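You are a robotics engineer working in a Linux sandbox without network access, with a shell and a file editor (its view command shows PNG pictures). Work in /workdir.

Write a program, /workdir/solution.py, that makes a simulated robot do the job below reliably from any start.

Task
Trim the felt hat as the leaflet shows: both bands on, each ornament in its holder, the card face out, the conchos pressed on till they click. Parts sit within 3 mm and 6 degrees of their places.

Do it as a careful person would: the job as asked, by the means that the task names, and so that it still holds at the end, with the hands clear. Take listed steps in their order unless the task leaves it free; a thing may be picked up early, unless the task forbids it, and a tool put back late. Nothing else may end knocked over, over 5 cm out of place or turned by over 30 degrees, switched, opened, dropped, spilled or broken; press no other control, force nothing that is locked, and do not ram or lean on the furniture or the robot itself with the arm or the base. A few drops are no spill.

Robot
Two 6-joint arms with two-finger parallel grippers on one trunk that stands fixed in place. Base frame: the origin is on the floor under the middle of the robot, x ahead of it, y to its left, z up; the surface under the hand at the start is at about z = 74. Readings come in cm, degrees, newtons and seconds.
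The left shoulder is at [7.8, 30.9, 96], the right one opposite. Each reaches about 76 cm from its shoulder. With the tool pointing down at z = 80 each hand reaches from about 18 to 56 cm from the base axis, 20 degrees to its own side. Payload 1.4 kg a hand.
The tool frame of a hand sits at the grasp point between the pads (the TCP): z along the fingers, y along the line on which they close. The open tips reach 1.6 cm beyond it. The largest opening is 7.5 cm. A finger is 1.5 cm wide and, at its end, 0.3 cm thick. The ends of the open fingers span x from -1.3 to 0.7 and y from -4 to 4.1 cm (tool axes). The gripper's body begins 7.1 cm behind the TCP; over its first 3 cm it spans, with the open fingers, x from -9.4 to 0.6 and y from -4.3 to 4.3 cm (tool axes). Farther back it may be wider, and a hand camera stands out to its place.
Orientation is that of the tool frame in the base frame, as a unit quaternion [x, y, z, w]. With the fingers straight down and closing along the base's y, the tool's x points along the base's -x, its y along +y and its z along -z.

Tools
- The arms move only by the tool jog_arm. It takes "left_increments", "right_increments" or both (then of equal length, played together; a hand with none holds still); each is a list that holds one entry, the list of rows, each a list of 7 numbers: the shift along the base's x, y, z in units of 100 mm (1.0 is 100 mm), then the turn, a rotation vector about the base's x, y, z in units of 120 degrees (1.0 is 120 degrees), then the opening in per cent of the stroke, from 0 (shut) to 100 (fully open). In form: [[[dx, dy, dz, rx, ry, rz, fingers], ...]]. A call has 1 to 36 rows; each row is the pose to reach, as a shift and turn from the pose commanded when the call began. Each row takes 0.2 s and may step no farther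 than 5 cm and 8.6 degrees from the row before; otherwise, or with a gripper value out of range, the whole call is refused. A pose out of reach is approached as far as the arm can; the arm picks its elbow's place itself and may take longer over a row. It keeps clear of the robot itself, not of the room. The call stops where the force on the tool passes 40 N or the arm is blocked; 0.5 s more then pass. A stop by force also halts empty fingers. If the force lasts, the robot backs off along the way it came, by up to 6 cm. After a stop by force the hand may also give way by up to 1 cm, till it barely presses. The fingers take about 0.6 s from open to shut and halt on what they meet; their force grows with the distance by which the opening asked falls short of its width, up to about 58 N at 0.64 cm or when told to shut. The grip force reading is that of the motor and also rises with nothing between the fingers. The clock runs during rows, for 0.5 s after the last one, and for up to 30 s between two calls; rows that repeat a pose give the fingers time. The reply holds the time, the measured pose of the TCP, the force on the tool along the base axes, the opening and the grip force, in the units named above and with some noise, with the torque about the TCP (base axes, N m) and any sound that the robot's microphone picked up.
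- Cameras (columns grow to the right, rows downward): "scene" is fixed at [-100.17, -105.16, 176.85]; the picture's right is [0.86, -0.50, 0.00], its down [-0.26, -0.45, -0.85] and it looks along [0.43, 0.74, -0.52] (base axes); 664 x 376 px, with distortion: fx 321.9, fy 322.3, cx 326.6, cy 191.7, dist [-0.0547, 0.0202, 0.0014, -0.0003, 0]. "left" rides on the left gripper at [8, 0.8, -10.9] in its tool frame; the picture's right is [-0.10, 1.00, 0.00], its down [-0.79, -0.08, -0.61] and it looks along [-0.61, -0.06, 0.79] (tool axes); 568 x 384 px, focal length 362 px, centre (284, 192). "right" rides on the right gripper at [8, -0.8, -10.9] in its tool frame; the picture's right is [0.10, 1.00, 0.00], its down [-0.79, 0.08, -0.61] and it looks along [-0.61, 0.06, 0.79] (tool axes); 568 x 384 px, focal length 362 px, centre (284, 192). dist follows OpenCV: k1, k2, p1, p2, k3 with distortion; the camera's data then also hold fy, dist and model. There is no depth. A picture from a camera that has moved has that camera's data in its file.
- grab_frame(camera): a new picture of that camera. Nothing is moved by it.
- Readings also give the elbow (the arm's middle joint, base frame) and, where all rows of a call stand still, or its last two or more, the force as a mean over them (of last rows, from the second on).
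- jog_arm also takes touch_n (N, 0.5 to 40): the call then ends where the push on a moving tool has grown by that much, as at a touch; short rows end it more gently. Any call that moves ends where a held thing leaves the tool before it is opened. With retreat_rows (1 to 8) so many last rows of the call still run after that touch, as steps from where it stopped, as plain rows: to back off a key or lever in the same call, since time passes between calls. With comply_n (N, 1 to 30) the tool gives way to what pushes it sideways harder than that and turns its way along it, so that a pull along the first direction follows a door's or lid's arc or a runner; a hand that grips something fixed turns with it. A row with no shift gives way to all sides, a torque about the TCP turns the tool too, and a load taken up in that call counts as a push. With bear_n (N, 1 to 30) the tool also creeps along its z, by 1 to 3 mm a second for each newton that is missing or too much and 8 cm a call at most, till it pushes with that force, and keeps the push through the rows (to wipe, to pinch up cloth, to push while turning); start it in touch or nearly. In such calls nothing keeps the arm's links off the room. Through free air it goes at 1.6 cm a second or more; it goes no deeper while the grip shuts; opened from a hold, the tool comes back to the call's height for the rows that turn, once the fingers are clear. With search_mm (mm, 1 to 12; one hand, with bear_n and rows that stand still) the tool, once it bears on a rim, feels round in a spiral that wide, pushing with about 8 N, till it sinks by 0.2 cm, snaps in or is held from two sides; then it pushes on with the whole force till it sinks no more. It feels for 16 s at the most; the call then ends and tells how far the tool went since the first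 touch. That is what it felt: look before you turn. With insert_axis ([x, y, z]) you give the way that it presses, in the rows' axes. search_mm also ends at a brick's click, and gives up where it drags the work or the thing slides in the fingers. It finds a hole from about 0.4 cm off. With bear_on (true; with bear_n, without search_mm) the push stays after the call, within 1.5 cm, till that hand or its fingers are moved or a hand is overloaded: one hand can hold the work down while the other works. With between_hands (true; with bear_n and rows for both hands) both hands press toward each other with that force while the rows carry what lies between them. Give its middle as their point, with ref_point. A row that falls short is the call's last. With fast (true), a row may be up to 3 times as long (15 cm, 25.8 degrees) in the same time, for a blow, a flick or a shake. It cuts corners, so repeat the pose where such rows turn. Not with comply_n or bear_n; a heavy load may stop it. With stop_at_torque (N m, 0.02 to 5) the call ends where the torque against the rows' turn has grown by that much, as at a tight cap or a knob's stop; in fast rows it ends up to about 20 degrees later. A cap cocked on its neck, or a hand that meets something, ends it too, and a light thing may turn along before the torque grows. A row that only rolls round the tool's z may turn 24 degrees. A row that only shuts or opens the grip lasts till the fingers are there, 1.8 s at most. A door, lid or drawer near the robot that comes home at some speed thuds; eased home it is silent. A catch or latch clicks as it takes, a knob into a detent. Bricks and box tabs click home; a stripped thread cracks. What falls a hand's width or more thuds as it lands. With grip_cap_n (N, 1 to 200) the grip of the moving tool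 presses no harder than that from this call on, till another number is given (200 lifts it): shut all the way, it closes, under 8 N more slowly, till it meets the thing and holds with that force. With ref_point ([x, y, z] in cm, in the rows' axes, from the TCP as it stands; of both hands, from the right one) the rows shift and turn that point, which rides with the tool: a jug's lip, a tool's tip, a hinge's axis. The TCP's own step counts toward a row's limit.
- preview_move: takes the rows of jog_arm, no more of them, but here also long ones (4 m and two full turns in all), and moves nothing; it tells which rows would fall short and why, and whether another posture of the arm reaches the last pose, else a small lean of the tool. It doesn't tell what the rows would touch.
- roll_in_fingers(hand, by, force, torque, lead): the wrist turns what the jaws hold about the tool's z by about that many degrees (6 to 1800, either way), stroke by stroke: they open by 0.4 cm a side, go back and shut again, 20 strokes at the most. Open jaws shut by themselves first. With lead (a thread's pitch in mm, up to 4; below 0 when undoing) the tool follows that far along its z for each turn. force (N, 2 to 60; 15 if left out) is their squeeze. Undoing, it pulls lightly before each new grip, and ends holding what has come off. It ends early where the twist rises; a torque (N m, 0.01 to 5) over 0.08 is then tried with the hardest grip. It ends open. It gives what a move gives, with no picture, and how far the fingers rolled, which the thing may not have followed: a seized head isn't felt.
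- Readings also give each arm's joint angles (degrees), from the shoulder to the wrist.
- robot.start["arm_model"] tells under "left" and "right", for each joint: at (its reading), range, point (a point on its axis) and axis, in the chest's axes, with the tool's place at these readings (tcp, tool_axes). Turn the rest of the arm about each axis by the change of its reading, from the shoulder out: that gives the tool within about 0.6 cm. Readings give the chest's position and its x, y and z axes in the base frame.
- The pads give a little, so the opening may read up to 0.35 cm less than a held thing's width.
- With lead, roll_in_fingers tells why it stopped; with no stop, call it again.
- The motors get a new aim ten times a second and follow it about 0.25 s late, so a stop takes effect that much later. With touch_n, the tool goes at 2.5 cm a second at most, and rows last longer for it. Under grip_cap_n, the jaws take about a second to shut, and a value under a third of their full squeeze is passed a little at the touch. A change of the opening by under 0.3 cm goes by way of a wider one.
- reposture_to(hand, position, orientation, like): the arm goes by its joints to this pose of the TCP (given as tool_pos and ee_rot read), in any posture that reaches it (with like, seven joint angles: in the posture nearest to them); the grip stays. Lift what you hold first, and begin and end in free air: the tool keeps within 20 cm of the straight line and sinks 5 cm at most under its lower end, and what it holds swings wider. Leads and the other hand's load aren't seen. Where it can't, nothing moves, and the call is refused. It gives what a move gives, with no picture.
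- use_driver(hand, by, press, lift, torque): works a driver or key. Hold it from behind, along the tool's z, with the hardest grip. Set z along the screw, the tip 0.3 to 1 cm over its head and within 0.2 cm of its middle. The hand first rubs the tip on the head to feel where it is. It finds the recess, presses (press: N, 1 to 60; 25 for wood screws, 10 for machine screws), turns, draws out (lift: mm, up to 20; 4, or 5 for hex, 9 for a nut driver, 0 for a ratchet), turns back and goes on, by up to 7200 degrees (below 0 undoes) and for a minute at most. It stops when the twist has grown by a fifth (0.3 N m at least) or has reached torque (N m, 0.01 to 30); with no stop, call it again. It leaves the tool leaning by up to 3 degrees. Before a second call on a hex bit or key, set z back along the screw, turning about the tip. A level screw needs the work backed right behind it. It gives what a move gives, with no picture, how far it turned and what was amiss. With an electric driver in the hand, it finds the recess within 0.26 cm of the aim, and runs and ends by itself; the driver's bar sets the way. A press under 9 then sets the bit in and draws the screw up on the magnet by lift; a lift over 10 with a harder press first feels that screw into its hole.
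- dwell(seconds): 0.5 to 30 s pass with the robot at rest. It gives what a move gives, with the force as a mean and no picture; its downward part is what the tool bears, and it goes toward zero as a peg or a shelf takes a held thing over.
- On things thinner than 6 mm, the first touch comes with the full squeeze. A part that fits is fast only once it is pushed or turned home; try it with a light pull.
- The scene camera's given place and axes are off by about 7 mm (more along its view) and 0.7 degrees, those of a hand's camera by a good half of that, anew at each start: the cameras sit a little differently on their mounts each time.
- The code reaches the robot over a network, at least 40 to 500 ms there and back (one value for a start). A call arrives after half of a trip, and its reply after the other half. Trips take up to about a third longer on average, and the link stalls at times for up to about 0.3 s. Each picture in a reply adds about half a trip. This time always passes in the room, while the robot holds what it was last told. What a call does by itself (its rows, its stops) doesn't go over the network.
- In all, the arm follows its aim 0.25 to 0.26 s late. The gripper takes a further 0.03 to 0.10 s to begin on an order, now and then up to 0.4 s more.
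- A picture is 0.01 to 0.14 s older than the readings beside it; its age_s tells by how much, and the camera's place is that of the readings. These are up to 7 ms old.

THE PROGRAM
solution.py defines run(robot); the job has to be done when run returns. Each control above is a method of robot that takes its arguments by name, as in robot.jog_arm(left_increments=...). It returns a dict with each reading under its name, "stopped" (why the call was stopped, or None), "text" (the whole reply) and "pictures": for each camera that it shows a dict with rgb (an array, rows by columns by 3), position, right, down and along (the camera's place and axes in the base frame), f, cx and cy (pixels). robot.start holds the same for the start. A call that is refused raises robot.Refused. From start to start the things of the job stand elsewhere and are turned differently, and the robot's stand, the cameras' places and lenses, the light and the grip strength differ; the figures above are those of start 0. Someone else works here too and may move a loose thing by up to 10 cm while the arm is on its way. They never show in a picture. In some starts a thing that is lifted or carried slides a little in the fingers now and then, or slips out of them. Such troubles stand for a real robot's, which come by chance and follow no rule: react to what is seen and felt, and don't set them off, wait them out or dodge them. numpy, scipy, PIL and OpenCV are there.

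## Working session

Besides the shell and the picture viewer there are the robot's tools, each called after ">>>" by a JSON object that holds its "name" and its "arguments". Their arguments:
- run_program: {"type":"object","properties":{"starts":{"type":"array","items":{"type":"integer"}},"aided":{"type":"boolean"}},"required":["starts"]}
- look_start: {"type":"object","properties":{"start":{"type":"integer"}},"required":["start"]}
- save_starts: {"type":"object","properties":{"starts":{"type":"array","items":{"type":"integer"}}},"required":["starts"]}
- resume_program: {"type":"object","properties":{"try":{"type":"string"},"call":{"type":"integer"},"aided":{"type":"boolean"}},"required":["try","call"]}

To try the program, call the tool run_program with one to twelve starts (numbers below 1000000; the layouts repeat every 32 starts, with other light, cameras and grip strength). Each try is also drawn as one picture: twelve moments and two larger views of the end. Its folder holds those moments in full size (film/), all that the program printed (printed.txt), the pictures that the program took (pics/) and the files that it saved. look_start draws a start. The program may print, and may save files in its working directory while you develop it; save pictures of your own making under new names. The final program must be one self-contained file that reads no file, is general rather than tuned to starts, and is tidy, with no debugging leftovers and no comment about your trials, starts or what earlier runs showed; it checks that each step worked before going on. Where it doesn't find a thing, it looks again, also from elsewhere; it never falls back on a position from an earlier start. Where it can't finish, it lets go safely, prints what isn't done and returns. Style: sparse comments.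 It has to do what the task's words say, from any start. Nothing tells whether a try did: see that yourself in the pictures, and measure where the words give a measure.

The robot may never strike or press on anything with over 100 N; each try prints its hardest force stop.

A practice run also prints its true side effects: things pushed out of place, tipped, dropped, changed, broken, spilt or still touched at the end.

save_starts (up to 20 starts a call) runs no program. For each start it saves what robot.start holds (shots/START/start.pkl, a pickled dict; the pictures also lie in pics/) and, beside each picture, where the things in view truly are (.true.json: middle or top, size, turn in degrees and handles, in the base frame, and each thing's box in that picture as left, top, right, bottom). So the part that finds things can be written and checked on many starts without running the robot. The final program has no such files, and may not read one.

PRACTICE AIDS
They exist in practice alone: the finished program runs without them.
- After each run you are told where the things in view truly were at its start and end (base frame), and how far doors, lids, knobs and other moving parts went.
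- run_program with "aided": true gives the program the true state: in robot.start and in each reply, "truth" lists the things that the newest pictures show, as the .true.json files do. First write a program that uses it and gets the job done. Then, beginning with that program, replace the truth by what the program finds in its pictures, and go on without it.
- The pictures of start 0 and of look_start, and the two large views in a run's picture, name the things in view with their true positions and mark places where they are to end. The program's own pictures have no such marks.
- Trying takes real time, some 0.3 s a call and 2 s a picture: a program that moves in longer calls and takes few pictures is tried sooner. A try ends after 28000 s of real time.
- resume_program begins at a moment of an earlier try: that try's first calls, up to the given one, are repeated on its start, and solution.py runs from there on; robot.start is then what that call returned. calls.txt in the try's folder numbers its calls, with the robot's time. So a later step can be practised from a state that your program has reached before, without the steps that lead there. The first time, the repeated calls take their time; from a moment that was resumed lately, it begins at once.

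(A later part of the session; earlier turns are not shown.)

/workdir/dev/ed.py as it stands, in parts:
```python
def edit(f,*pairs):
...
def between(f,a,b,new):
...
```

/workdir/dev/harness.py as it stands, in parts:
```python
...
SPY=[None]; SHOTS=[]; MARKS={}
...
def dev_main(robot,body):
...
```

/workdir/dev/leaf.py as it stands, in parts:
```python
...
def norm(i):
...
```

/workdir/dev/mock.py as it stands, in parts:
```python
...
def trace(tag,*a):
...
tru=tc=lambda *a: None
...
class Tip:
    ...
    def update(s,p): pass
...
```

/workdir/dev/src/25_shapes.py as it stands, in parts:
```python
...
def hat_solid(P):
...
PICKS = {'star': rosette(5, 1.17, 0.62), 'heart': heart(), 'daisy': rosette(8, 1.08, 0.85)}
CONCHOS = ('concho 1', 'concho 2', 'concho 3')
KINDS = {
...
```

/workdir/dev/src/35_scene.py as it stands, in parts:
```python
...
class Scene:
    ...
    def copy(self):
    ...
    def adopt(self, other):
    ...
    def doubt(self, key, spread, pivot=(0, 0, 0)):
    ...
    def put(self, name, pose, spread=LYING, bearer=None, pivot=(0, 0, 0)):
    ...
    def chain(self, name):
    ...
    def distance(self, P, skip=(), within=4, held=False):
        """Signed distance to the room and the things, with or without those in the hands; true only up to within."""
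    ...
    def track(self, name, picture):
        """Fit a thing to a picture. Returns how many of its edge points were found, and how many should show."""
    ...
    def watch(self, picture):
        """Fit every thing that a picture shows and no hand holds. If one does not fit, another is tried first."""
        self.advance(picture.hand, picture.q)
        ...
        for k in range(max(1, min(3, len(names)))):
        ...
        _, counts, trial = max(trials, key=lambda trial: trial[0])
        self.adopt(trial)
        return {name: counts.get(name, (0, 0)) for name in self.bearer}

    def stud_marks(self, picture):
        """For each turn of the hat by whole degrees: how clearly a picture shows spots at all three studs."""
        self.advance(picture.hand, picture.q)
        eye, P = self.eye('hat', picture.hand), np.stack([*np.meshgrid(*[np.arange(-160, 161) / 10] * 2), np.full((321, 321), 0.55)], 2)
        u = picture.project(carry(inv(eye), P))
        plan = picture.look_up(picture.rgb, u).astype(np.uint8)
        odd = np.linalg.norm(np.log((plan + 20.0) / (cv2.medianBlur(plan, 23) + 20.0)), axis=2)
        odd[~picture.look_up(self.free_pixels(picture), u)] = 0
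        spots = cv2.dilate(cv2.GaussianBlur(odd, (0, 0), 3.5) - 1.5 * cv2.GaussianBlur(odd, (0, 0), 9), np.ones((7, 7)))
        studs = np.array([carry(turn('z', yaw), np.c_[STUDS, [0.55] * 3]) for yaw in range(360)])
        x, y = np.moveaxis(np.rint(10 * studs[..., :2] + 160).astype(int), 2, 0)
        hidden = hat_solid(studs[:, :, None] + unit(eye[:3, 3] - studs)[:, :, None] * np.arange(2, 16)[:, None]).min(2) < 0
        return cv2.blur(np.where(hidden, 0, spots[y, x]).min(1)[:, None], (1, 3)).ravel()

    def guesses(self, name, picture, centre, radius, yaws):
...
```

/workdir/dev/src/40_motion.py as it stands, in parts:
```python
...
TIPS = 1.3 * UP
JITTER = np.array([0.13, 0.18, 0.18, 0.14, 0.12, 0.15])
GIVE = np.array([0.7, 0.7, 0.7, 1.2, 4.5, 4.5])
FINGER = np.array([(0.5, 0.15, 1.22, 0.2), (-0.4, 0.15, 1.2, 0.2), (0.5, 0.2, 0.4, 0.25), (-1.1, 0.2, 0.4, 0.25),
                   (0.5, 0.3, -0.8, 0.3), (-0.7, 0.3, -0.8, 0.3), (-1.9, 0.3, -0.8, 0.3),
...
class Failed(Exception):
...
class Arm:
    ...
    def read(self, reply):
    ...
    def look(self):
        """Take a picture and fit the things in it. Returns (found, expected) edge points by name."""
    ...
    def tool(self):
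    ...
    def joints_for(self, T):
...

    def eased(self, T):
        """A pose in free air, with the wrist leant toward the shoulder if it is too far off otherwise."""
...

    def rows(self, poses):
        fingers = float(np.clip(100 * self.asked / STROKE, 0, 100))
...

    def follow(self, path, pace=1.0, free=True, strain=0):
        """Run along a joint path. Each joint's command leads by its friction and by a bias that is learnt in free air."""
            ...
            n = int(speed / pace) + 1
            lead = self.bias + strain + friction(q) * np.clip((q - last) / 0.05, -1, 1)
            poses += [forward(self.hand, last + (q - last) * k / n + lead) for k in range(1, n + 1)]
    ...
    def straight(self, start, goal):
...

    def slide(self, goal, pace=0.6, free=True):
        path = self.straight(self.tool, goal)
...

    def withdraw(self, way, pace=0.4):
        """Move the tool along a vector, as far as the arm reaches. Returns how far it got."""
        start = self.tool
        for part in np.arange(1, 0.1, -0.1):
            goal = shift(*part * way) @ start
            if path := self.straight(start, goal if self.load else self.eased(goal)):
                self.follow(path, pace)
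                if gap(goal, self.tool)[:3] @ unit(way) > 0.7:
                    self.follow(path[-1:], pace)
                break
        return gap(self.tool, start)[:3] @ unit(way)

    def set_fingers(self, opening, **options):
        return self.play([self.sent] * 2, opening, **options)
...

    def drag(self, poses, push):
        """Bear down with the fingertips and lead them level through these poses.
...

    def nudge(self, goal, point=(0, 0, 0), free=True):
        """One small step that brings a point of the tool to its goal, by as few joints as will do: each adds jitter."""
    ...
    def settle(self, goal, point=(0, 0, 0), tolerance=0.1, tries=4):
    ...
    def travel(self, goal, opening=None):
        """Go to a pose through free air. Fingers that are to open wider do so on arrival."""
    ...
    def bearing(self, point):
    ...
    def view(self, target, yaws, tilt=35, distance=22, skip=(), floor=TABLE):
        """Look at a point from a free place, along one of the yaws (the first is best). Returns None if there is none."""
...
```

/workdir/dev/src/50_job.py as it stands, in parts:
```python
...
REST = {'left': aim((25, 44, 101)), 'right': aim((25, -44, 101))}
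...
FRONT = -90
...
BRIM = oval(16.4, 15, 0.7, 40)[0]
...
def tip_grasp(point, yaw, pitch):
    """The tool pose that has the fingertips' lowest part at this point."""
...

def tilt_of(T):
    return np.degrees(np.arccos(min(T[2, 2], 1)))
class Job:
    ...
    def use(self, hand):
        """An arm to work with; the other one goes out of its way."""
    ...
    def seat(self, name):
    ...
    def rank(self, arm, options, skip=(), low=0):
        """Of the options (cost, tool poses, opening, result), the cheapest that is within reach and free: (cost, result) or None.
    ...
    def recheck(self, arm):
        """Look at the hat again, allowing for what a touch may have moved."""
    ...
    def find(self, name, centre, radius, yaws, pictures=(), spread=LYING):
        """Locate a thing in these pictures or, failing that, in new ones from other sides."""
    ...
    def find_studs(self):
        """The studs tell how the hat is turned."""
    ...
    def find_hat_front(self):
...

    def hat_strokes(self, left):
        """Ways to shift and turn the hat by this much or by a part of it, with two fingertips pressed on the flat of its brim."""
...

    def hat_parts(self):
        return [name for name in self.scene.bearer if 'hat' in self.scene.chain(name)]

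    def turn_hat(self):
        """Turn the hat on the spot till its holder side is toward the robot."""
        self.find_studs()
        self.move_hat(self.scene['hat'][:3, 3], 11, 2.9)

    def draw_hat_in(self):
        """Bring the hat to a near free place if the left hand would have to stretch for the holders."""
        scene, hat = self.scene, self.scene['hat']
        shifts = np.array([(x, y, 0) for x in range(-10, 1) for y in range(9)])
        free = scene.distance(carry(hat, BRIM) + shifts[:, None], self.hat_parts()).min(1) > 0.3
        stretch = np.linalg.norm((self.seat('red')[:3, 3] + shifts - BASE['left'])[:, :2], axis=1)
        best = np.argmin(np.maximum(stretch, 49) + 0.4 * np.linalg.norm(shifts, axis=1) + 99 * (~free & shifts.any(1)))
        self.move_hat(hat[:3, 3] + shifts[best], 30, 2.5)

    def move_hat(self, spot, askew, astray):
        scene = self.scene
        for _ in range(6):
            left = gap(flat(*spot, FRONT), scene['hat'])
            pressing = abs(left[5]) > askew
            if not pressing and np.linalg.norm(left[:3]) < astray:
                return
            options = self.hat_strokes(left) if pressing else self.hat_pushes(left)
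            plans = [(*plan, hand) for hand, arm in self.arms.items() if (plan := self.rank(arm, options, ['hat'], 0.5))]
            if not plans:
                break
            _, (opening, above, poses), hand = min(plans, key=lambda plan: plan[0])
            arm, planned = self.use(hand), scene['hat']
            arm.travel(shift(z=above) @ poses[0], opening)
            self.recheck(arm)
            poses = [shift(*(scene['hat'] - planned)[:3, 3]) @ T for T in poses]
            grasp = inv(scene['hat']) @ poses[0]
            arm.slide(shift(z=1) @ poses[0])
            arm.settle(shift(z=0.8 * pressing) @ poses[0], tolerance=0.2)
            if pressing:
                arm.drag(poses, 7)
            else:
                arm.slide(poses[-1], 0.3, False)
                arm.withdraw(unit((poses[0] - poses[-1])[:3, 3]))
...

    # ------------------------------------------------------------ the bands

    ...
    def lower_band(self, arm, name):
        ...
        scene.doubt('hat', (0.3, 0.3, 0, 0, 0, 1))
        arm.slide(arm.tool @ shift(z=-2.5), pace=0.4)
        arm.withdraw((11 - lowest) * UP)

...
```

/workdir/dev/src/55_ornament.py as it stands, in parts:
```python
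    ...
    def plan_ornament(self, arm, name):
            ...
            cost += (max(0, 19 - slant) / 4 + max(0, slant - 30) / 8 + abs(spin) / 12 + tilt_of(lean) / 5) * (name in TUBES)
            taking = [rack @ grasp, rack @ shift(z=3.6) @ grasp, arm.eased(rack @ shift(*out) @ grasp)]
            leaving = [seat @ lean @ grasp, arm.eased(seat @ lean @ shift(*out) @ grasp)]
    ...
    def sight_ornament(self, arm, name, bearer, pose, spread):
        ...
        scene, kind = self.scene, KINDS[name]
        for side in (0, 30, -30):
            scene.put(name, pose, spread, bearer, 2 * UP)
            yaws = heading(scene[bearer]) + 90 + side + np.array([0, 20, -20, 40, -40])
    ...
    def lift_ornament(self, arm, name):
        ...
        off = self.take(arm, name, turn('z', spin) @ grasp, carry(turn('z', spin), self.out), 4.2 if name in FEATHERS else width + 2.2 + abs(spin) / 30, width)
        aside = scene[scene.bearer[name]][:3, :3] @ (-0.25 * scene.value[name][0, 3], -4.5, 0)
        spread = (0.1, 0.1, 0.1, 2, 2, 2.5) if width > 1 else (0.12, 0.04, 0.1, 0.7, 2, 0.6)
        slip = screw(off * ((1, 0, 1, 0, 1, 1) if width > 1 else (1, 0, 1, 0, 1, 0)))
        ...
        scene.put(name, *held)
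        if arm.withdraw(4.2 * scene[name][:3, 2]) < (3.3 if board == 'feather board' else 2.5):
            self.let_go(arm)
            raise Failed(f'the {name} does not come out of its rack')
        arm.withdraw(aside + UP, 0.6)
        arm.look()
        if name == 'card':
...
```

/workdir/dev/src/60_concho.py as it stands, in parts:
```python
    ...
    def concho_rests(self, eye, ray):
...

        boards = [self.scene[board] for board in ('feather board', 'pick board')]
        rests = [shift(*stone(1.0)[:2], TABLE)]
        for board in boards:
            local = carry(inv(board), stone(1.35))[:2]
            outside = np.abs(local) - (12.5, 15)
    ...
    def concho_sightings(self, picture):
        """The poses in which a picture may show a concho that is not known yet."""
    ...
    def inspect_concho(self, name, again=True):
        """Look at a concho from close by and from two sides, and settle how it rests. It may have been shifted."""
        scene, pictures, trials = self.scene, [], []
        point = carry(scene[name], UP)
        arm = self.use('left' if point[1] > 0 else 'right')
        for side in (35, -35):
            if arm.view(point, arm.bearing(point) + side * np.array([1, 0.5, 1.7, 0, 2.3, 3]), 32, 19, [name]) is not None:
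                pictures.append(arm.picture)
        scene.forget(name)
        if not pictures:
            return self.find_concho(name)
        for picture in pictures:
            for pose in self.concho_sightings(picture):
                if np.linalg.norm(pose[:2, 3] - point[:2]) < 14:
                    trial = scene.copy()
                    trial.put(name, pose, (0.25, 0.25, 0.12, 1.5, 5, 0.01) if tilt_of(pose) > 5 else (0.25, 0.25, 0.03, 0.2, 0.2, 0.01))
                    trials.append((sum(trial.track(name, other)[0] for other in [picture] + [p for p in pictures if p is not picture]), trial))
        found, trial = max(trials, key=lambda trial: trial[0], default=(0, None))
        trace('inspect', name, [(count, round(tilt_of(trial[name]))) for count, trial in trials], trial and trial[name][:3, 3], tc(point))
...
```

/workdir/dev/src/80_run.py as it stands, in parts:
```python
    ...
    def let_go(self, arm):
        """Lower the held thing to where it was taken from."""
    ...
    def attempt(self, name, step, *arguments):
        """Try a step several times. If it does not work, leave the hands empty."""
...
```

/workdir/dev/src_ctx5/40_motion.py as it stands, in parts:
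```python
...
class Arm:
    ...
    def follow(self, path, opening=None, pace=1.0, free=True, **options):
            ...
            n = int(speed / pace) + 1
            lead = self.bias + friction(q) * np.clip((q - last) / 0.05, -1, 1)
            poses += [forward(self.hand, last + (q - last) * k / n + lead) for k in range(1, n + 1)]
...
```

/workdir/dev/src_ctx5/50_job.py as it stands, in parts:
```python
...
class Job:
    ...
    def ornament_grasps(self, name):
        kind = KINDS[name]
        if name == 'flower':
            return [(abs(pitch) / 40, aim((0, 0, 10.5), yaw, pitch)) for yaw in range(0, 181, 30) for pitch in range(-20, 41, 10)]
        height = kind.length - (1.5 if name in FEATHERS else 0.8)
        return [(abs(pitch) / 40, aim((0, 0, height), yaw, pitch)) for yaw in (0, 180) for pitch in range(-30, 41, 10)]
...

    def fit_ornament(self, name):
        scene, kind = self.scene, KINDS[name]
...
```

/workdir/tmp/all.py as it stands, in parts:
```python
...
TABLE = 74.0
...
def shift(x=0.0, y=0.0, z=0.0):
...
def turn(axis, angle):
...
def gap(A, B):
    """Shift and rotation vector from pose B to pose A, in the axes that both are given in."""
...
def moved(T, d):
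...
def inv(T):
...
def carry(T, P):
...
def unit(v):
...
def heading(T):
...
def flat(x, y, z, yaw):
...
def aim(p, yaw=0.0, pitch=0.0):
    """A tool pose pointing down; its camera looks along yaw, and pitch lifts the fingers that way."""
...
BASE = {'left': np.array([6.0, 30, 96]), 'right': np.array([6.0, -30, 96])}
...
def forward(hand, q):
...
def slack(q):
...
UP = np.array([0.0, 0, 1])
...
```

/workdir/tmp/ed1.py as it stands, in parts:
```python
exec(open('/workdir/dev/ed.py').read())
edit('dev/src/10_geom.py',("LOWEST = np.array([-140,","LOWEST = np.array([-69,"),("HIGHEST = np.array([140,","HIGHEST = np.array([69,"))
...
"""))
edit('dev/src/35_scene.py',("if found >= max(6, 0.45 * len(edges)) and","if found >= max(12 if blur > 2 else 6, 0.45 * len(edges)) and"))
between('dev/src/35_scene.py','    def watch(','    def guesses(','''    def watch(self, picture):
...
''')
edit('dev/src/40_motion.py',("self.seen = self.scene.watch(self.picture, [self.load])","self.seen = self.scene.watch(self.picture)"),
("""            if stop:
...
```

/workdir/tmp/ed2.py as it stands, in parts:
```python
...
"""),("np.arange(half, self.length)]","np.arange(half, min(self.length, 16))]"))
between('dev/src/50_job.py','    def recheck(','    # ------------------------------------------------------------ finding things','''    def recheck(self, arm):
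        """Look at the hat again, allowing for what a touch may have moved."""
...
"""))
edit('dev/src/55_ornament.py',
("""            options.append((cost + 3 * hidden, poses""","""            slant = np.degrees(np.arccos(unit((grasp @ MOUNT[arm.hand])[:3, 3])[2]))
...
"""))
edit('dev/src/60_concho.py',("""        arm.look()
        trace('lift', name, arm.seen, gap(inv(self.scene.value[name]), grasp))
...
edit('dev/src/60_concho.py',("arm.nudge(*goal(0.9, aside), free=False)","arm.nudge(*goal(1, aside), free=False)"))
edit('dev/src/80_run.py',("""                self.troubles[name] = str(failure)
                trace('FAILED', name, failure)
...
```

```bash
cd /workdir && cat dev/ed.py && cat > tmp/e.py <<'E'
exec(open('/workdir/dev/ed.py').read())
# ---- motion
between('40_motion.py','    def eased(self, T):','    def rows(self, poses):','''    def eased(self, T, most=12, point=(0, 0, 0)):
        """A pose, leant about a point of the tool toward the shoulder if the wrist is too far off otherwise."""
        def ease(pose):
            q = self.joints_for(pose)
            return -99 if q is None else min(slack(q) - 4, q[2] - 35, 0)

        axis, at = np.cross(unit((T[:3, 3] - BASE[self.hand]) * (1, 1, 0)), UP), shift(*point)
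        return max((moved(T @ at, np.r_[0, 0, 0, angle * axis]) @ inv(at) for angle in np.linspace(0, most, 4)), key=ease) if ease(T) else T

''')
between('40_motion.py','    def withdraw(self, way','    def set_fingers','''    def withdraw(self, way, pace=0.4):
        """Move the tool, or what it holds, along a vector as far as the arm reaches."""
        start, point = self.tool, self.scene.value[self.load][:3, 3] if self.load else TIPS
        for part in np.arange(1, 0.1, -0.1):
            goal = self.eased(shift(*part * way) @ start, min(12, 3 * np.linalg.norm(way)), point)
            if path := self.straight(start, goal):
                self.follow(path, pace)
                if carry(goal - self.tool, point) @ unit(way) > 0.7:
                    self.follow(path[-1:], pace)
                return

''')
between('40_motion.py','    def drag(self, poses','    def nudge','')
edit('40_motion.py',("GIVE = np.array([0.7, 0.7, 0.7, 1.2, 4.5, 4.5])\n",""),("free=True, strain=0):","free=True):"),("self.bias + strain + friction","self.bias + friction"))
# ---- hat
between('50_job.py','    def hat_strokes(self, left):','    # ------------------------------------------------------------ the bands','''    def hat_parts(self):
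        return [name for name in self.scene.bearer if 'hat' in self.scene.chain(name)]

    def plan_twist(self, move):
        """A part of the hat's move that both hands can follow with the crown between them, and where each touches it."""
        plans = []
        for part, across in itertools.product({min(1, most / abs(move[5])) for most in (65, 48, 32)}, (70, 90, 110, 130)):
            stages, best = [moved(self.scene['hat'], k * part * move) for k in (0, 0.5, 1)], []
            for arm, angle in zip(self.arms.values(), (across, across - 180)):
                touches = itertools.product([angle - heading(stages[1])], (90, -90), (15, 25, 35), (0, 15, -15))
                best.append(self.rank(arm, [(touch[2] / 40 + abs(touch[3]) / 30, [T @ crown_touch(off, *touch) for T in stages for off in (-1.5, 2)], 0, touch)
                                            for touch in touches], ['hat']))
            if all(best):
                costs, touches = zip(*best)
                plans.append((sum(costs) - part * abs(move[5]) / 15, part * move, touches))
        if not plans:
            raise Failed('the hat cannot be turned')
        return min(plans, key=lambda plan: plan[0])[1:]

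    def twist_hat(self, move):
        scene, (move, touches) = self.scene, self.plan_twist(move)
        trace('twist', move, touches)
        self.use('left')
        for arm, touch in zip(self.arms.values(), touches):
            arm.travel(arm.eased(shift(z=6) @ scene['hat'] @ crown_touch(2, *touch)), 0)
            self.recheck(arm)
        turning = [(k, -1.3) for k in np.linspace(0, 1, int(abs(move[5]) / 7) + 2)]
        for k, off in [(0, 2), (0, 1), (0, -0.2), *turning, (1, 0), (1, 2)]:
            for arm, touch in zip(self.arms.values(), touches):
                if slack(q := arm.joints_for(moved(scene['hat'], k * move) @ crown_touch(off, *touch))) > 0:
                    arm.follow([q], 0.6 if off > 0 else 1.5, off > 0)
                    trace('squeeze', arm.hand, k, off, gap(forward(arm.hand, q), arm.reading)[:3], arm.reply[arm.hand + '_wrist_force'], tru('hat'))
        for arm in self.arms.values():
            arm.withdraw(6 * UP)
        self.find_moved_hat(moved(scene['hat'], move))

    def push_hat(self, move):
        """Shift the hat by this much or by a part of it, with the parted fingers against its crown. Returns whether a hand could."""
        scene, hat, options = self.scene, self.scene['hat'], []
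        for part, off, pitch, z in itertools.product((1, 0.6), (0, 20, -20, 45, -45), (0, 6, -8), (5.2, 6.5)):
            way = part * carry(turn('z', off), move) * np.cos(np.radians(off))
            grasp = aim(hat[:3, 3] + (z + 1.2) * UP, np.degrees(np.arctan2(-way[1], -way[0])), pitch)
            backs = np.arange(12, 6, -0.1)
            tips = carry(grasp, [(0.7, -2.5, 1.2), (0.7, 2.5, 1.2)]) - backs[:, None, None] * unit(way)
            touch = shift(*-backs[np.argmax(hat_solid(carry(inv(hat), tips)).min(1) < 0)] * unit(way)) @ grasp
            start, end = shift(*-0.8 * unit(way)) @ touch, shift(*way) @ touch
            if scene.distance(carry(shift(*way) @ hat, BRIM), self.hat_parts()).min() > 0:
                options.append((abs(off) / 20 - 3 * part, [shift(z=7) @ start, start, end], 5, (way, inv(hat) @ start, inv(hat) @ end)))
        plans = [(*plan, hand) for hand, arm in self.arms.items() if (plan := self.rank(arm, options, ['hat'], 0.5))]
        if plans:
            _, (way, start, end), hand = min(plans, key=lambda plan: plan[0])
            trace('push hat', hand, way)
            arm = self.use(hand)
            arm.travel(shift(z=7) @ hat @ start, 5)
            self.recheck(arm)
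            arm.slide(scene['hat'] @ start)
            arm.settle(scene['hat'] @ start, tolerance=0.2)
            arm.slide(scene['hat'] @ end, 0.3, False)
            arm.withdraw(-unit(way))
            arm.withdraw(7 * UP)
            self.find_moved_hat(shift(*way) @ scene['hat'])
        return bool(plans)

    def find_moved_hat(self, expected):
        self.scene.put('hat', flat(*expected[:2, 3], TABLE, heading(expected)), (2, 2, 0.02, 0.05, 0.05, 10))
        self.find('hat', self.scene['hat'][:3, 3], 8, heading(expected) + np.arange(-70, 71, 7))
        self.find_hat_front()

    def turn_hat(self):
        """Turn the hat on the spot till its holder side is toward the robot."""
        self.find_studs()
        goal = flat(*self.scene['hat'][:3, 3], FRONT)
        for _ in range(6):
            move = gap(goal, self.scene['hat']) * (1, 1, 0, 0, 0, 1)
            if abs(move[5]) < 9:
                return
            self.twist_hat(move)
        raise Failed('the hat does not turn')

    def place_hat(self, reach):
        """Shift the hat to a free place if it is close to the robot, or if its holders are beyond this reach of the left hand."""
        scene, shifts = self.scene, np.array([(x, y, 0) for x in range(-10, 11) for y in range(9)])
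        for _ in range(3):
            free = scene.distance(carry(scene['hat'], BRIM) + shifts[:, None], self.hat_parts()).min(1) > 0.3
            stretch = np.linalg.norm((self.seat('red')[:3, 3] + shifts - BASE['left'])[:, :2], axis=1)
            cost = np.maximum(stretch, reach) + 2 * np.maximum(36 - scene['hat'][0, 3] - shifts[:, 0], 0) + 0.4 * np.linalg.norm(shifts, axis=1)
            move = shifts[np.argmin(cost + 99 * (~free & shifts.any(1)))]
            if np.linalg.norm(move) < 2.5 or not self.push_hat(move):
                return

''')
edit('50_job.py',('''def tilt_of(T):''','''def crown_touch(off, angle, side, lean, pitch):
    """In the hat's frame: the tool, leaning outward, with the flat of its shut fingertips this far off the crown."""
    cos, sin = np.cos(np.radians(angle)), np.sin(np.radians(angle))
    wall = flat(9.05 * cos, 7.7 * sin, 6.5, np.degrees(np.arctan2(sin / 7.7, cos / 9.05)))
    return wall @ shift(off + 0.2) @ turn('y', lean) @ tip_grasp((0, 0, 0), side, pitch)


def tilt_of(T):'''),
('''        arm.slide(arm.tool @ shift(z=-2.5), pace=0.4)
''','''        arm.withdraw(-2.5 * arm.tool[:3, 2])
        arm.set_fingers(arm.grip + 2)
'''))
edit('80_run.py',('''                if name == 'flower':
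                    self.attempt('hat', self.draw_hat_in)
''','''                if name in ('card', 'flower'):
                    self.attempt('hat', self.place_hat, 49 if name == 'flower' else 99)
'''))
# ---- ornaments
edit('55_ornament.py',
("taking = [rack @ grasp, rack @ shift(z=3.6) @ grasp, arm.eased(rack @ shift(*out) @ grasp)]",
 "taking = [*(raised(arm, rack, grasp, z) for z in (0, 1.5, 3, 4.5)), arm.eased(rack @ shift(*out) @ grasp)]"),
("""        aside = scene[scene.bearer[name]][:3, :3] @ (-0.25 * scene.value[name][0, 3], -4.5, 0)
""","""        rack = scene.bearer[name]
        aside = scene[rack][:3, :3] @ (-0.25 * scene.value[name][0, 3], -4.5, 0)
"""),
("""        if arm.withdraw(4.2 * scene[name][:3, 2]) < (3.3 if board == 'feather board' else 2.5):
            self.let_go(arm)
            raise Failed(f'the {name} does not come out of its rack')
        arm.withdraw(aside + UP, 0.6)
""","""        self.draw_out(arm, name, rack)
        arm.withdraw(aside + 0.7 * UP, 0.6)
"""),
("""    def fit_ornament(self, name):""","""    def draw_out(self, arm, name, rack):
        \"\"\"Stand a gripped ornament upright and lift it in steps. A stem that jams takes the light rack along; then lower it again.\"\"\"
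        scene, marks = self.scene, arm.seen[rack][0]
        stand = flat(*carry(scene[name], UP) - UP, heading(scene[name]))

        def reach(z):
            if path := arm.straight(arm.tool, raised(arm, stand, inv(scene.value[name]), z)):
                arm.follow(path, 0.5, z > 3)
            trace('draw', name, z, gap(scene[name], stand), arm.q[2], tru(rack))
            return abs(scene[name][2, 3] - stand[2, 3] - z) < 0.7

        risen = [reach(z) for z in (0.4, 1.4, 2.4, 3.4, 4.4)][-1] or reach(4.4)
        found, expected = arm.look()[rack]
        trace('drawn', name, risen, marks, found, expected)
        if (not risen or min(marks, expected) > 14 and not found) and all(reach(z) for z in (3.2, 2.2, 1.2, 0.2)):
            self.let_go(arm)
            raise Failed(f'the {name} does not come out of its rack')
        if scene[name][2, 3] < stand[2, 3] + 3.7:
            reach(4.6)

    def fit_ornament(self, name):"""),
("        for side in (0, 30, -30):\n","        for side in (0, 35, -35):\n"))
edit('50_job.py',('''def tilt_of(T):''','''def raised(arm, stand, grasp, z):
    """The tool pose that holds a stem this far above its stand. The higher it is, the more its hole lets it lean."""
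    return arm.eased(stand @ shift(z=z) @ grasp, min(z * z, 12), inv(grasp)[:3, 3])


def tilt_of(T):'''))
# ---- scene
edit('35_scene.py',("""        self.adopt(trial)
        return {name: counts.get(name, (0, 0)) for name in self.bearer}
""","""        self.adopt(trial)
        for board in BOARDS:
            if board in counts and not counts[board][0] and counts[board][1] > 20:
                counts.update(self.regain(board, picture))
        return {name: counts.get(name, (0, 0)) for name in self.bearer}

    def regain(self, board, picture):
        \"\"\"Fit a board that may have been nudged, and what stands on it.\"\"\"
        trial = self.copy()
        trial.doubt(board, (0.8, 0.8, 0, 0, 0, 3))
        found, expected = trial.track(board, picture)
        if found < 0.75 * max(expected, 20):
            return {}
        trace('regain', board, gap(trial[board], self[board]), found, expected)
        self.adopt(trial)
        return {board: (found, expected), **{name: self.track(name, picture) for name, bearer in self.bearer.items() if bearer == board}}
"""))
edit('25_shapes.py',("CONCHOS = (","BOARDS = ('feather board', 'pick board')\nCONCHOS = ("))
edit('60_concho.py',("""        boards = [self.scene[board] for board in ('feather board', 'pick board')]
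""",""),("        for board in boards:\n","        for board in (self.scene[name] for name in BOARDS):\n"),
("""        for picture in pictures:
            for pose in self.concho_sightings(picture):
                if np.linalg.norm(pose[:2, 3] - point[:2]) < 14:
                    trial = scene.copy()
                    trial.put(name, pose, (0.25, 0.25, 0.12, 1.5, 5, 0.01) if tilt_of(pose) > 5 else (0.25, 0.25, 0.03, 0.2, 0.2, 0.01))
                    trials.append((sum(trial.track(name, other)[0] for other in [picture] + [p for p in pictures if p is not picture]), trial))
""","""        sightings = [(k, pose) for k, picture in enumerate(pictures) for pose in self.concho_sightings(picture)
                     if np.linalg.norm(pose[:2, 3] - point[:2]) < 14]
        for k, pose in sightings or tracked:
            trial = scene.copy()
            trial.put(name, pose, (0.25, 0.25, 0.12, 1.5, 5, 0.01) if tilt_of(pose) > 5 else (0.25, 0.25, 0.03, 0.2, 0.2, 0.01))
            trials.append((sum(trial.track(name, picture)[0] for picture in pictures[k:] + pictures[:k]), trial))
"""),
("scene, pictures, trials = self.scene, [], []","scene, pictures, tracked, trials = self.scene, [], [], []"),
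("""        for side in (35, -35):
            if arm.view(point, arm.bearing(point) + side * np.array([1, 0.5, 1.7, 0, 2.3, 3]), 32, 19, [name]) is not None:
                pictures.append(arm.picture)
""","""        scene.doubt(name, (0.5, 0.5, 0, 0, 0, 0))
        for side in np.array([1, -1]) * (35 + 15 * self.misses):
            if seen := arm.view(point, arm.bearing(point) + side * np.array([1, 0.5, 1.7, 0, 2.3, 3]), 32 - 4 * self.misses, 19, [name]):
                tracked += [(len(pictures), scene[name])] * (seen[name][0] > 20)
                pictures.append(arm.picture)
"""))
E
python3 tmp/e.py && cat dev/mock.py && cat > dev/hat.py <<'E'
def body(r):
    job=Job(r)
    print(job.attempt('survey', job.survey) and job.attempt('hat', job.turn_hat),int(SPY[0].t))
    for hand, arm in job.arms.items(): arm.travel(REST[hand])
def run(robot): dev_main(robot,body)
E
dev/build.sh hat
```

```text
def edit(f,*pairs):
    f='/workdir/'+(f if '/' in f else 'dev/src/'+f); s=open(f).read()
    for a,b in pairs:
        assert a in s,a
        s=s.replace(a,b)
    open(f,'w').write(s)
def between(f,a,b,new):
    f='/workdir/'+(f if '/' in f else 'dev/src/'+f); s=open(f).read(); i=s.index(a); j=s.index(b,i) if b else len(s)
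    open(f,'w').write(s[:i]+new+s[j:])
"""blind planning test: perfect arms, truth scene"""
exec(open('/workdir/dev/load.py').read())
import traceback
V=len(sys.argv)>2 and sys.argv[2]=='v'
OUT=[]
def trace(tag,*a):
    if 'not to be found' in str(a): return
    if tag=='FAILED':
        m='FAILED %s: %s'%(a[0],a[1])+(' @'+'>'.join('%s:%d'%(f.name,f.lineno) for f in traceback.extract_tb(a[1].__traceback__)[1:]) if V else '')
    elif tag=='plan' and a[0] in RACKS: m='%s %.1f'%(a[0],a[1])+('(y%.0f t%.0f z%.1f tw%d sp%d l%.0f)'%a[2:8] if V or a[1]>3 else '')
    elif tag=='plan': m='%s %s %.1f'%(a[0][:4],a[1][0],min(a[-1]))
    elif tag=='fetch': m='c%s %s %.1f t%.0f'%(a[0][-1],a[2][0],a[1],a[3])
    elif tag=='relay': m='relay %.1f'%a[1]
    elif tag=='plan drag': m='DRAG c%s %s %.1f %s t%.0f'%(a[0][-1],a[1][0],min(a[2]),np.round(a[3][:2]),a[4])+str(a[5])
    elif tag=='stroke': m='stroke %s %.0f %s'%(a[0][0],a[2],np.round(a[3]))+('press' if a[4] else 'push')
    else: return
    if m not in OUT or tag!='FAILED': OUT.append(m)
tru=tc=lambda *a: None
class Rob:
    Refused=Failed
    def __init__(s,start): s.start=start
CLOCK=[0]; DBG={}
_r=Arm.route
def route(self,goal,opening):
    DBG.clear(); e=self.joints_for(goal); DBG.update(hand=self.hand,q=self.q,e=e,p=self.tool[:3,3],g=goal[:3,3],room=None if e is None else self.clearance([self.q,e],opening,self.cargo())); return _r(self,goal,opening)
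Arm.route=route
def play(self,poses,opening=None,**o):
    self.asked=self.asked if opening is None else opening; CLOCK[0]+=len(poses)*.2+.8
    self.opening=self.asked if self.asked>0 else W[0]; self.heard+='snap'
Arm.play=play
_f=Arm.follow
def follow(self,path,pace=1.,free=True,strain=0):
    _f(self,path,pace,False,0); self.q=np.array(path[-1]); self.scene.joints[self.hand]=self.q
    assert slack(self.q)>-1,self.q
def drag(self,poses,push): self.follow([self.joints_for(T) for T in poses])
Arm.drag=drag; Arm.follow=follow; Arm.allows=lambda s,T,o=0: True
def look(self):
    CLOCK[0]+=1.5; self.seen={n:(50,50) for n in self.scene.bearer}; return self.seen
Arm.look=look; W=[0]
_t=Job.take
def take(self,arm,name,grasp,above,opening,width): W[0]=width; return _t(self,arm,name,grasp,above,opening,width)
class Tip:
    def __init__(s,*a): s.pixel=s.belief=np.zeros(2)
    def update(s,p): pass
    def score(s,p): return np.zeros(2)
Job.take=take; Scene.track=lambda *a:(50,50)
Job.find=lambda self,name,*a,**k: None; Job.inspect_concho=lambda *a:None; Job.find_studs=lambda s:None; Job.find_concho=lambda *a:(_ for _ in ()).throw(Hopeless('not to be found'))
LAY=pickle.load(open('/workdir/tmp/layouts.pkl','rb'))
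def layout(n):
    tr,C=LAY[n%32]
    if TRUE['leaflet'] not in tr:
        a,b=tr[TRUE['feather board']]['centre'],tr[TRUE['pick board']]['centre']
        tr[TRUE['leaflet']]=dict(centre=[(a[0]+b[0])/2+35,(a[1]+b[1])/2,87],yaw=-90)
    return tr,C
def make(n):
    tr,C=layout(n); job=Job(Rob(pickle.load(open(f'/workdir/shots/{37 if n==5 else n}/start.pkl','rb')))); sc=job.scene
    def survey():
        for m in ('hat','feather board','pick board','leather band','bead band'): sc.put(m,truepose(m,tr))
        if TRUE['leaflet'] in tr: sc.put('leaflet',truepose('leaflet',tr))
        for m,(b,x) in RACKS.items(): sc.put(m,shift(x,11.78,.8),LYING,b)
        for m,c in zip(CONCHOS,C):
            T=shift(*c['centre'][:2],c['foot_top_z'][0])
            if c['tilt']>5: T=job.concho_rests(np.array(c['centre'])+(0,0,20),np.array([0,0,-1.]))[-1]
            sc.put(m,T)
    job.survey=survey; return job
def advance(job,upto):
    """the scene as it is before a step, without moving"""
    sc=job.scene; job.survey(); sc.put('hat',flat(*sc['hat'][:3,3],-90) if abs(heading(sc['hat'])+90)>9 else sc['hat'])
    for m in ('leather band','bead band')+ORDER:
        if m==upto: break
        if m in CONCHOS: sc.put(m,shift(*STUDS[CONCHOS.index(m)],0.6),LYING,'hat')
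        else: sc.put(m,SEATS[m][1],LYING,SEATS[m][0])
        job.done.append(m)
    for h,a in job.arms.items(): a.q=a.joints_for(REST[h]); sc.joints[h]=a.q
if __name__=='__main__':
  for n in eval(sys.argv[1]):
    job=make(n); CLOCK[0]=0; t0=time.time(); OUT.clear()
    try: job.trim()
    except Exception: print(traceback.format_exc()[-300:])
    print(n,'clock %d cpu %d |'%(CLOCK[0],time.time()-t0),', '.join(OUT),flush=True)
2284 solution.py
```

```bash
cd /workdir && export OMP_NUM_THREADS=1 && sed -i "s/    elif tag=='stroke'.*/    elif tag=='twist': m='twist %.0f %s'%(a[0][5],np.round(a[1]).tolist())\n    elif tag=='push hat': m='pushhat %s %s'%(a[0][0],np.round(a[1][:2]))/; s/_f(self,path,pace,False,0)/_f(self,path,pace,False)/" dev/mock.py && (timeout 280 python3 dev/mock.py "[0,11]" > tmp/m1.txt 2>&1 & timeout 280 python3 dev/mock.py "[20,21]" > tmp/m2.txt 2>&1; wait); cat tmp/m1.txt tmp/m2.txt
```

```text
0 clock 1151 cpu 15 | twist -48 [[44.0, -90.0, 25.0, 0.0], [-136.0, 90.0, 15.0, 0.0]], twist -65 [[100.0, -90.0, 35.0, 0.0], [-80.0, 90.0, 15.0, 0.0]], twist -65 [[166.0, -90.0, 25.0, 0.0], [-14.0, 90.0, 15.0, 0.0]], leat r 0.0, bead r 0.8, card 4.7(y-0 t10 z5.2 tw0 sp0 l0), c1 l 2.1 t0, relay 1.0, c2 l 3.4 t38, relay 0.0, c3 l 2.8 t30, relay 0.0, star 3.3(y180 t10 z7.0 tw0 sp0 l0), heart 0.2, daisy 1.3, flower 1.1, red 0.5, teal 2.1, pheasant 1.2
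11 clock 1049 cpu 16 | twist -65 [[138.0, -90.0, 15.0, 0.0], [-42.0, 90.0, 15.0, 0.0]], twist -30 [[165.0, -90.0, 15.0, 0.0], [-15.0, 90.0, 15.0, 0.0]], leat l 0.4, bead r 1.2, card 3.7(y-0 t15 z5.2 tw0 sp0 l0), c1 l 0.8 t0, relay 2.2, c2 l 0.0 t0, relay 0.8, c3 l 0.0 t0, relay 0.8, star 2.4, heart 0.6, daisy 0.1, flower 0.0, red 0.0, teal 0.1, pheasant 0.1
20 clock 1055 cpu 13 | twist -65 [[146.0, -90.0, 25.0, 15.0], [-34.0, 90.0, 15.0, 15.0]], twist -21 [[190.0, -90.0, 25.0, 0.0], [10.0, 90.0, 15.0, 0.0]], leat r 0.0, bead r 0.8, card 4.1(y-0 t5 z5.2 tw0 sp0 l0), c1 l 0.1 t0, relay 0.8, c2 r 3.4 t38, relay 1.0, c3 r 0.3 t0, star 7.5(y180 t25 z7.0 tw0 sp25 l0), heart 2.7, daisy 6.7(y180 t20 z6.9 tw20 sp0 l0), pushhat r [-2.  4.], flower 1.4, red 1.7, teal 7.9(y180 t25 z8.8 tw0 sp25 l0), pheasant 2.9
21 clock 1083 cpu 15 | twist 48 [[248.0, -90.0, 15.0, 15.0], [68.0, 90.0, 15.0, 0.0]], twist 44 [[202.0, -90.0, 15.0, 15.0], [22.0, 90.0, 15.0, 0.0]], leat l 0.8, bead r 0.8, card 2.9, c1 l 0.0 t0, relay 0.8, c2 l 8.5 t38, relay 0.0, c3 l 2.6 t20, relay 0.0, star 2.0, heart 0.3, daisy 1.0, flower 0.4, red 0.5, teal 1.8, pheasant 1.4
```

```bash
cd /workdir && export OMP_NUM_THREADS=1 && (nohup timeout 1500 python3 dev/mock.py "[n for n in range(32) if n not in (0,11,20,21)]" > tmp/m1.txt 2>&1 &)
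```

```text
(no output)
```

>>> {"name": "run_program", "arguments": {"starts": [224,235,244,245], "aided": true}}

```text
start 224: the program ran to its end; ended at 1024 s after 496 calls; force stops 0; side effects: none; picture: runs/036_start224/film.png
truly, at the start (base frame, cm): western felt hat middle [38.7, -17.4, 79.6], turned 90.0 degrees; leather hat band middle [33.8, 12.6, 76.2], turned -90.0 degrees; turquoise bead hat band middle [33.7, -48.8, 76.0], turned -88.0 degrees; barred pheasant feather middle [49.1, 15.8, 82.6], turned -90.0 degrees; teal feather middle [49.4, 4.2, 82.0], turned -90.0 degrees; red feather middle [49.2, 21.6, 81.4], turned -90.0 degrees; dried button flower middle [49.2, 10.0, 80.3], turned -90.0 degrees; star hat pick middle [50.5, -56.6, 78.7], turned -87.0 degrees; heart hat pick middle [50.0, -45.0, 78.5], turned -88.0 degrees; daisy hat pick middle [50.3, -50.8, 78.6], turned -87.0 degrees; small playing card middle [49.5, -39.4, 77.8], turned -88.0 degrees; silver concho middle [26.5, 27.3, 74.5], turned -142.0 degrees; hat pick board middle [38.2, -48.6, 75.5], turned -88.0 degrees; feather board middle [37.5, 13.0, 75.9], turned -90.0 degrees
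truly, at the end (base frame, cm): western felt hat middle [40.2, -15.0, 79.6], turned -97.0 degrees; leather hat band middle [33.4, 14.2, 76.2], turned -90.0 degrees; turquoise bead hat band middle [33.7, -48.8, 76.0], turned -88.0 degrees; barred pheasant feather middle [48.7, 17.3, 82.6], turned -90.0 degrees; teal feather middle [49.1, 5.7, 82.0], turned -90.0 degrees; red feather middle [48.7, 23.2, 81.4], turned -90.0 degrees; dried button flower middle [48.8, 11.6, 80.3], turned -90.0 degrees; heart hat pick middle [50.0, -45.0, 78.5], turned -88.0 degrees; daisy hat pick middle [50.3, -50.8, 78.6], turned -87.0 degrees; small playing card middle [49.5, -39.4, 77.8], turned -88.0 degrees; silver concho middle [64.9, 10.6, 74.5], turned -38.0 degrees; hat pick board middle [38.2, -48.6, 75.5], turned -88.0 degrees; feather board middle [37.1, 14.6, 75.9], turned -90.0 degrees
318 647 FAILED hat the hat does not turn
True 1016

start 235: the program ran to its end; ended at 539 s after 427 calls; force stops 0; side effects: none; picture: runs/036_start235/film.png
truly, at the start (base frame, cm): western felt hat middle [34.9, -4.8, 79.6], turned 5.0 degrees; leather hat band middle [28.8, 27.6, 76.2], turned -90.0 degrees; turquoise bead hat band middle [25.0, -35.1, 76.0], turned -91.0 degrees; barred pheasant feather middle [44.1, 30.8, 82.6], turned -90.0 degrees; teal feather middle [44.4, 19.2, 82.0], turned -90.0 degrees; red feather middle [44.2, 36.6, 81.4], turned -90.0 degrees; dried button flower middle [44.2, 25.0, 80.3], turned -90.0 degrees; heart hat pick middle [41.4, -32.2, 78.5], turned -90.0 degrees; small playing card middle [41.2, -26.6, 77.8], turned -91.0 degrees; silver concho middle [42.7, 44.4, 74.5], turned -31.0 degrees; silver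 concho middle [49.2, 40.5, 74.5], turned -160.0 degrees; feather board middle [32.5, 28.0, 75.9], turned -90.0 degrees; hat pick board middle [29.5, -35.2, 75.5], turned -91.0 degrees; hat trimming leaflet middle [67.2, -2.7, 87.3], turned -98.0 degrees
truly, at the end (base frame, cm): western felt hat middle [34.4, -4.3, 79.6], turned -82.0 degrees; leather hat band middle [28.8, 27.6, 76.2], turned -90.0 degrees; turquoise bead hat band middle [25.0, -35.1, 76.0], turned -91.0 degrees; barred pheasant feather middle [44.1, 30.8, 82.6], turned -90.0 degrees; teal feather middle [44.4, 19.2, 82.0], turned -90.0 degrees; red feather middle [44.2, 36.6, 81.4], turned -90.0 degrees; star hat pick middle [41.3, -43.8, 78.7], turned -90.0 degrees; heart hat pick middle [41.4, -32.2, 78.5], turned -90.0 degrees; daisy hat pick middle [41.3, -38.0, 78.6], turned -90.0 degrees; small playing card middle [41.2, -26.6, 77.8], turned -91.0 degrees; hat pick board middle [29.5, -35.2, 75.5], turned -91.0 degrees; feather board middle [32.5, 28.0, 75.9], turned -90.0 degrees
421 525 FAILED hat the hat does not turn
True 530

start 244: the program ran to its end; ended at 735 s after 383 calls; force stops 0; side effects: none; picture: runs/036_start244/film.png
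truly, at the start (base frame, cm): western felt hat middle [43.2, -21.2, 79.6], turned -4.0 degrees; leather hat band middle [38.8, 12.6, 76.2], turned -90.0 degrees; turquoise bead hat band middle [38.0, -51.0, 76.0], turned -90.0 degrees; barred pheasant feather middle [54.1, 15.8, 82.6], turned -90.0 degrees; teal feather middle [54.4, 4.2, 82.0], turned -90.0 degrees; dried button flower middle [54.2, 10.0, 80.3], turned -90.0 degrees; heart hat pick middle [54.5, -48.0, 78.5], turned -90.0 degrees; small playing card middle [54.2, -42.3, 77.8], turned -90.0 degrees; silver concho middle [35.7, 26.8, 74.5], turned -116.0 degrees; silver concho middle [62.4, -1.4, 74.5], turned -73.0 degrees; silver concho middle [50.4, -2.5, 74.5], turned -4.0 degrees; hat pick board middle [42.5, -51.0, 75.5], turned -90.0 degrees; feather board middle [42.5, 13.0, 75.9], turned -90.0 degrees
truly, at the end (base frame, cm): western felt hat middle [39.1, -21.1, 79.6], turned -81.0 degrees; leather hat band middle [38.8, 12.6, 76.2], turned -90.0 degrees; turquoise bead hat band middle [38.0, -51.0, 76.0], turned -90.0 degrees; barred pheasant feather middle [54.1, 15.8, 82.6], turned -90.0 degrees; teal feather middle [54.4, 4.2, 82.0], turned -90.0 degrees; dried button flower middle [54.2, 10.0, 80.3], turned -90.0 degrees; heart hat pick middle [54.5, -48.0, 78.5], turned -90.0 degrees; daisy hat pick middle [54.5, -53.7, 78.6], turned -90.0 degrees; small playing card middle [54.2, -42.3, 77.8], turned -90.0 degrees; silver concho middle [62.4, -1.4, 74.5], turned -73.0 degrees; hat pick board middle [42.5, -51.0, 75.5], turned -90.0 degrees
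300 584 FAILED hat the hat does not turn
True 727

start 245: the program ran to its end; ended at 932 s after 515 calls; force stops 0; side effects: none; picture: runs/036_start245/film.png
truly, at the start (base frame, cm): western felt hat middle [45.4, -8.4, 79.6], turned 178.0 degrees; leather hat band middle [37.2, 22.0, 76.2], turned -90.0 degrees; turquoise bead hat band middle [38.4, -38.3, 76.0], turned -93.0 degrees; barred pheasant feather middle [52.6, 25.2, 82.6], turned -90.0 degrees; teal feather middle [52.9, 13.6, 82.0], turned -90.0 degrees; red feather middle [52.6, 31.0, 81.4], turned -90.0 degrees; dried button flower middle [52.7, 19.4, 80.3], turned -90.0 degrees; star hat pick middle [54.3, -47.8, 78.7], turned -93.0 degrees; heart hat pick middle [55.0, -36.3, 78.5], turned -93.0 degrees; daisy hat pick middle [54.6, -42.0, 78.6], turned -93.0 degrees; silver concho middle [52.1, 39.4, 74.5], turned -144.0 degrees; hat pick board middle [42.9, -38.6, 75.5], turned -93.0 degrees; feather board middle [41.0, 22.4, 75.9], turned -90.0 degrees
truly, at the end (base frame, cm): western felt hat middle [48.0, -6.9, 79.6], turned -95.0 degrees; leather hat band middle [37.2, 22.0, 76.2], turned -90.0 degrees; turquoise bead hat band middle [38.4, -38.3, 76.0], turned -93.0 degrees; barred pheasant feather middle [52.6, 25.2, 82.6], turned -90.0 degrees; teal feather middle [52.9, 13.6, 82.0], turned -90.0 degrees; red feather middle [52.6, 31.0, 81.4], turned -90.0 degrees; dried button flower middle [52.7, 19.4, 80.3], turned -90.0 degrees; star hat pick middle [54.3, -47.8, 78.7], turned -93.0 degrees; heart hat pick middle [55.0, -36.3, 78.5], turned -93.0 degrees; daisy hat pick middle [54.6, -42.0, 78.6], turned -93.0 degrees; small playing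 card middle [55.1, -30.6, 77.8], turned -93.0 degrees; silver concho middle [61.6, 19.5, 74.5], turned 163.0 degrees; hat pick board middle [42.9, -38.6, 75.5], turned -93.0 degrees; feather board middle [41.0, 22.4, 75.9], turned -90.0 degrees
294 546 FAILED hat the hat does not turn
509 920 FAILED hat the hat does not turn
True 926
```

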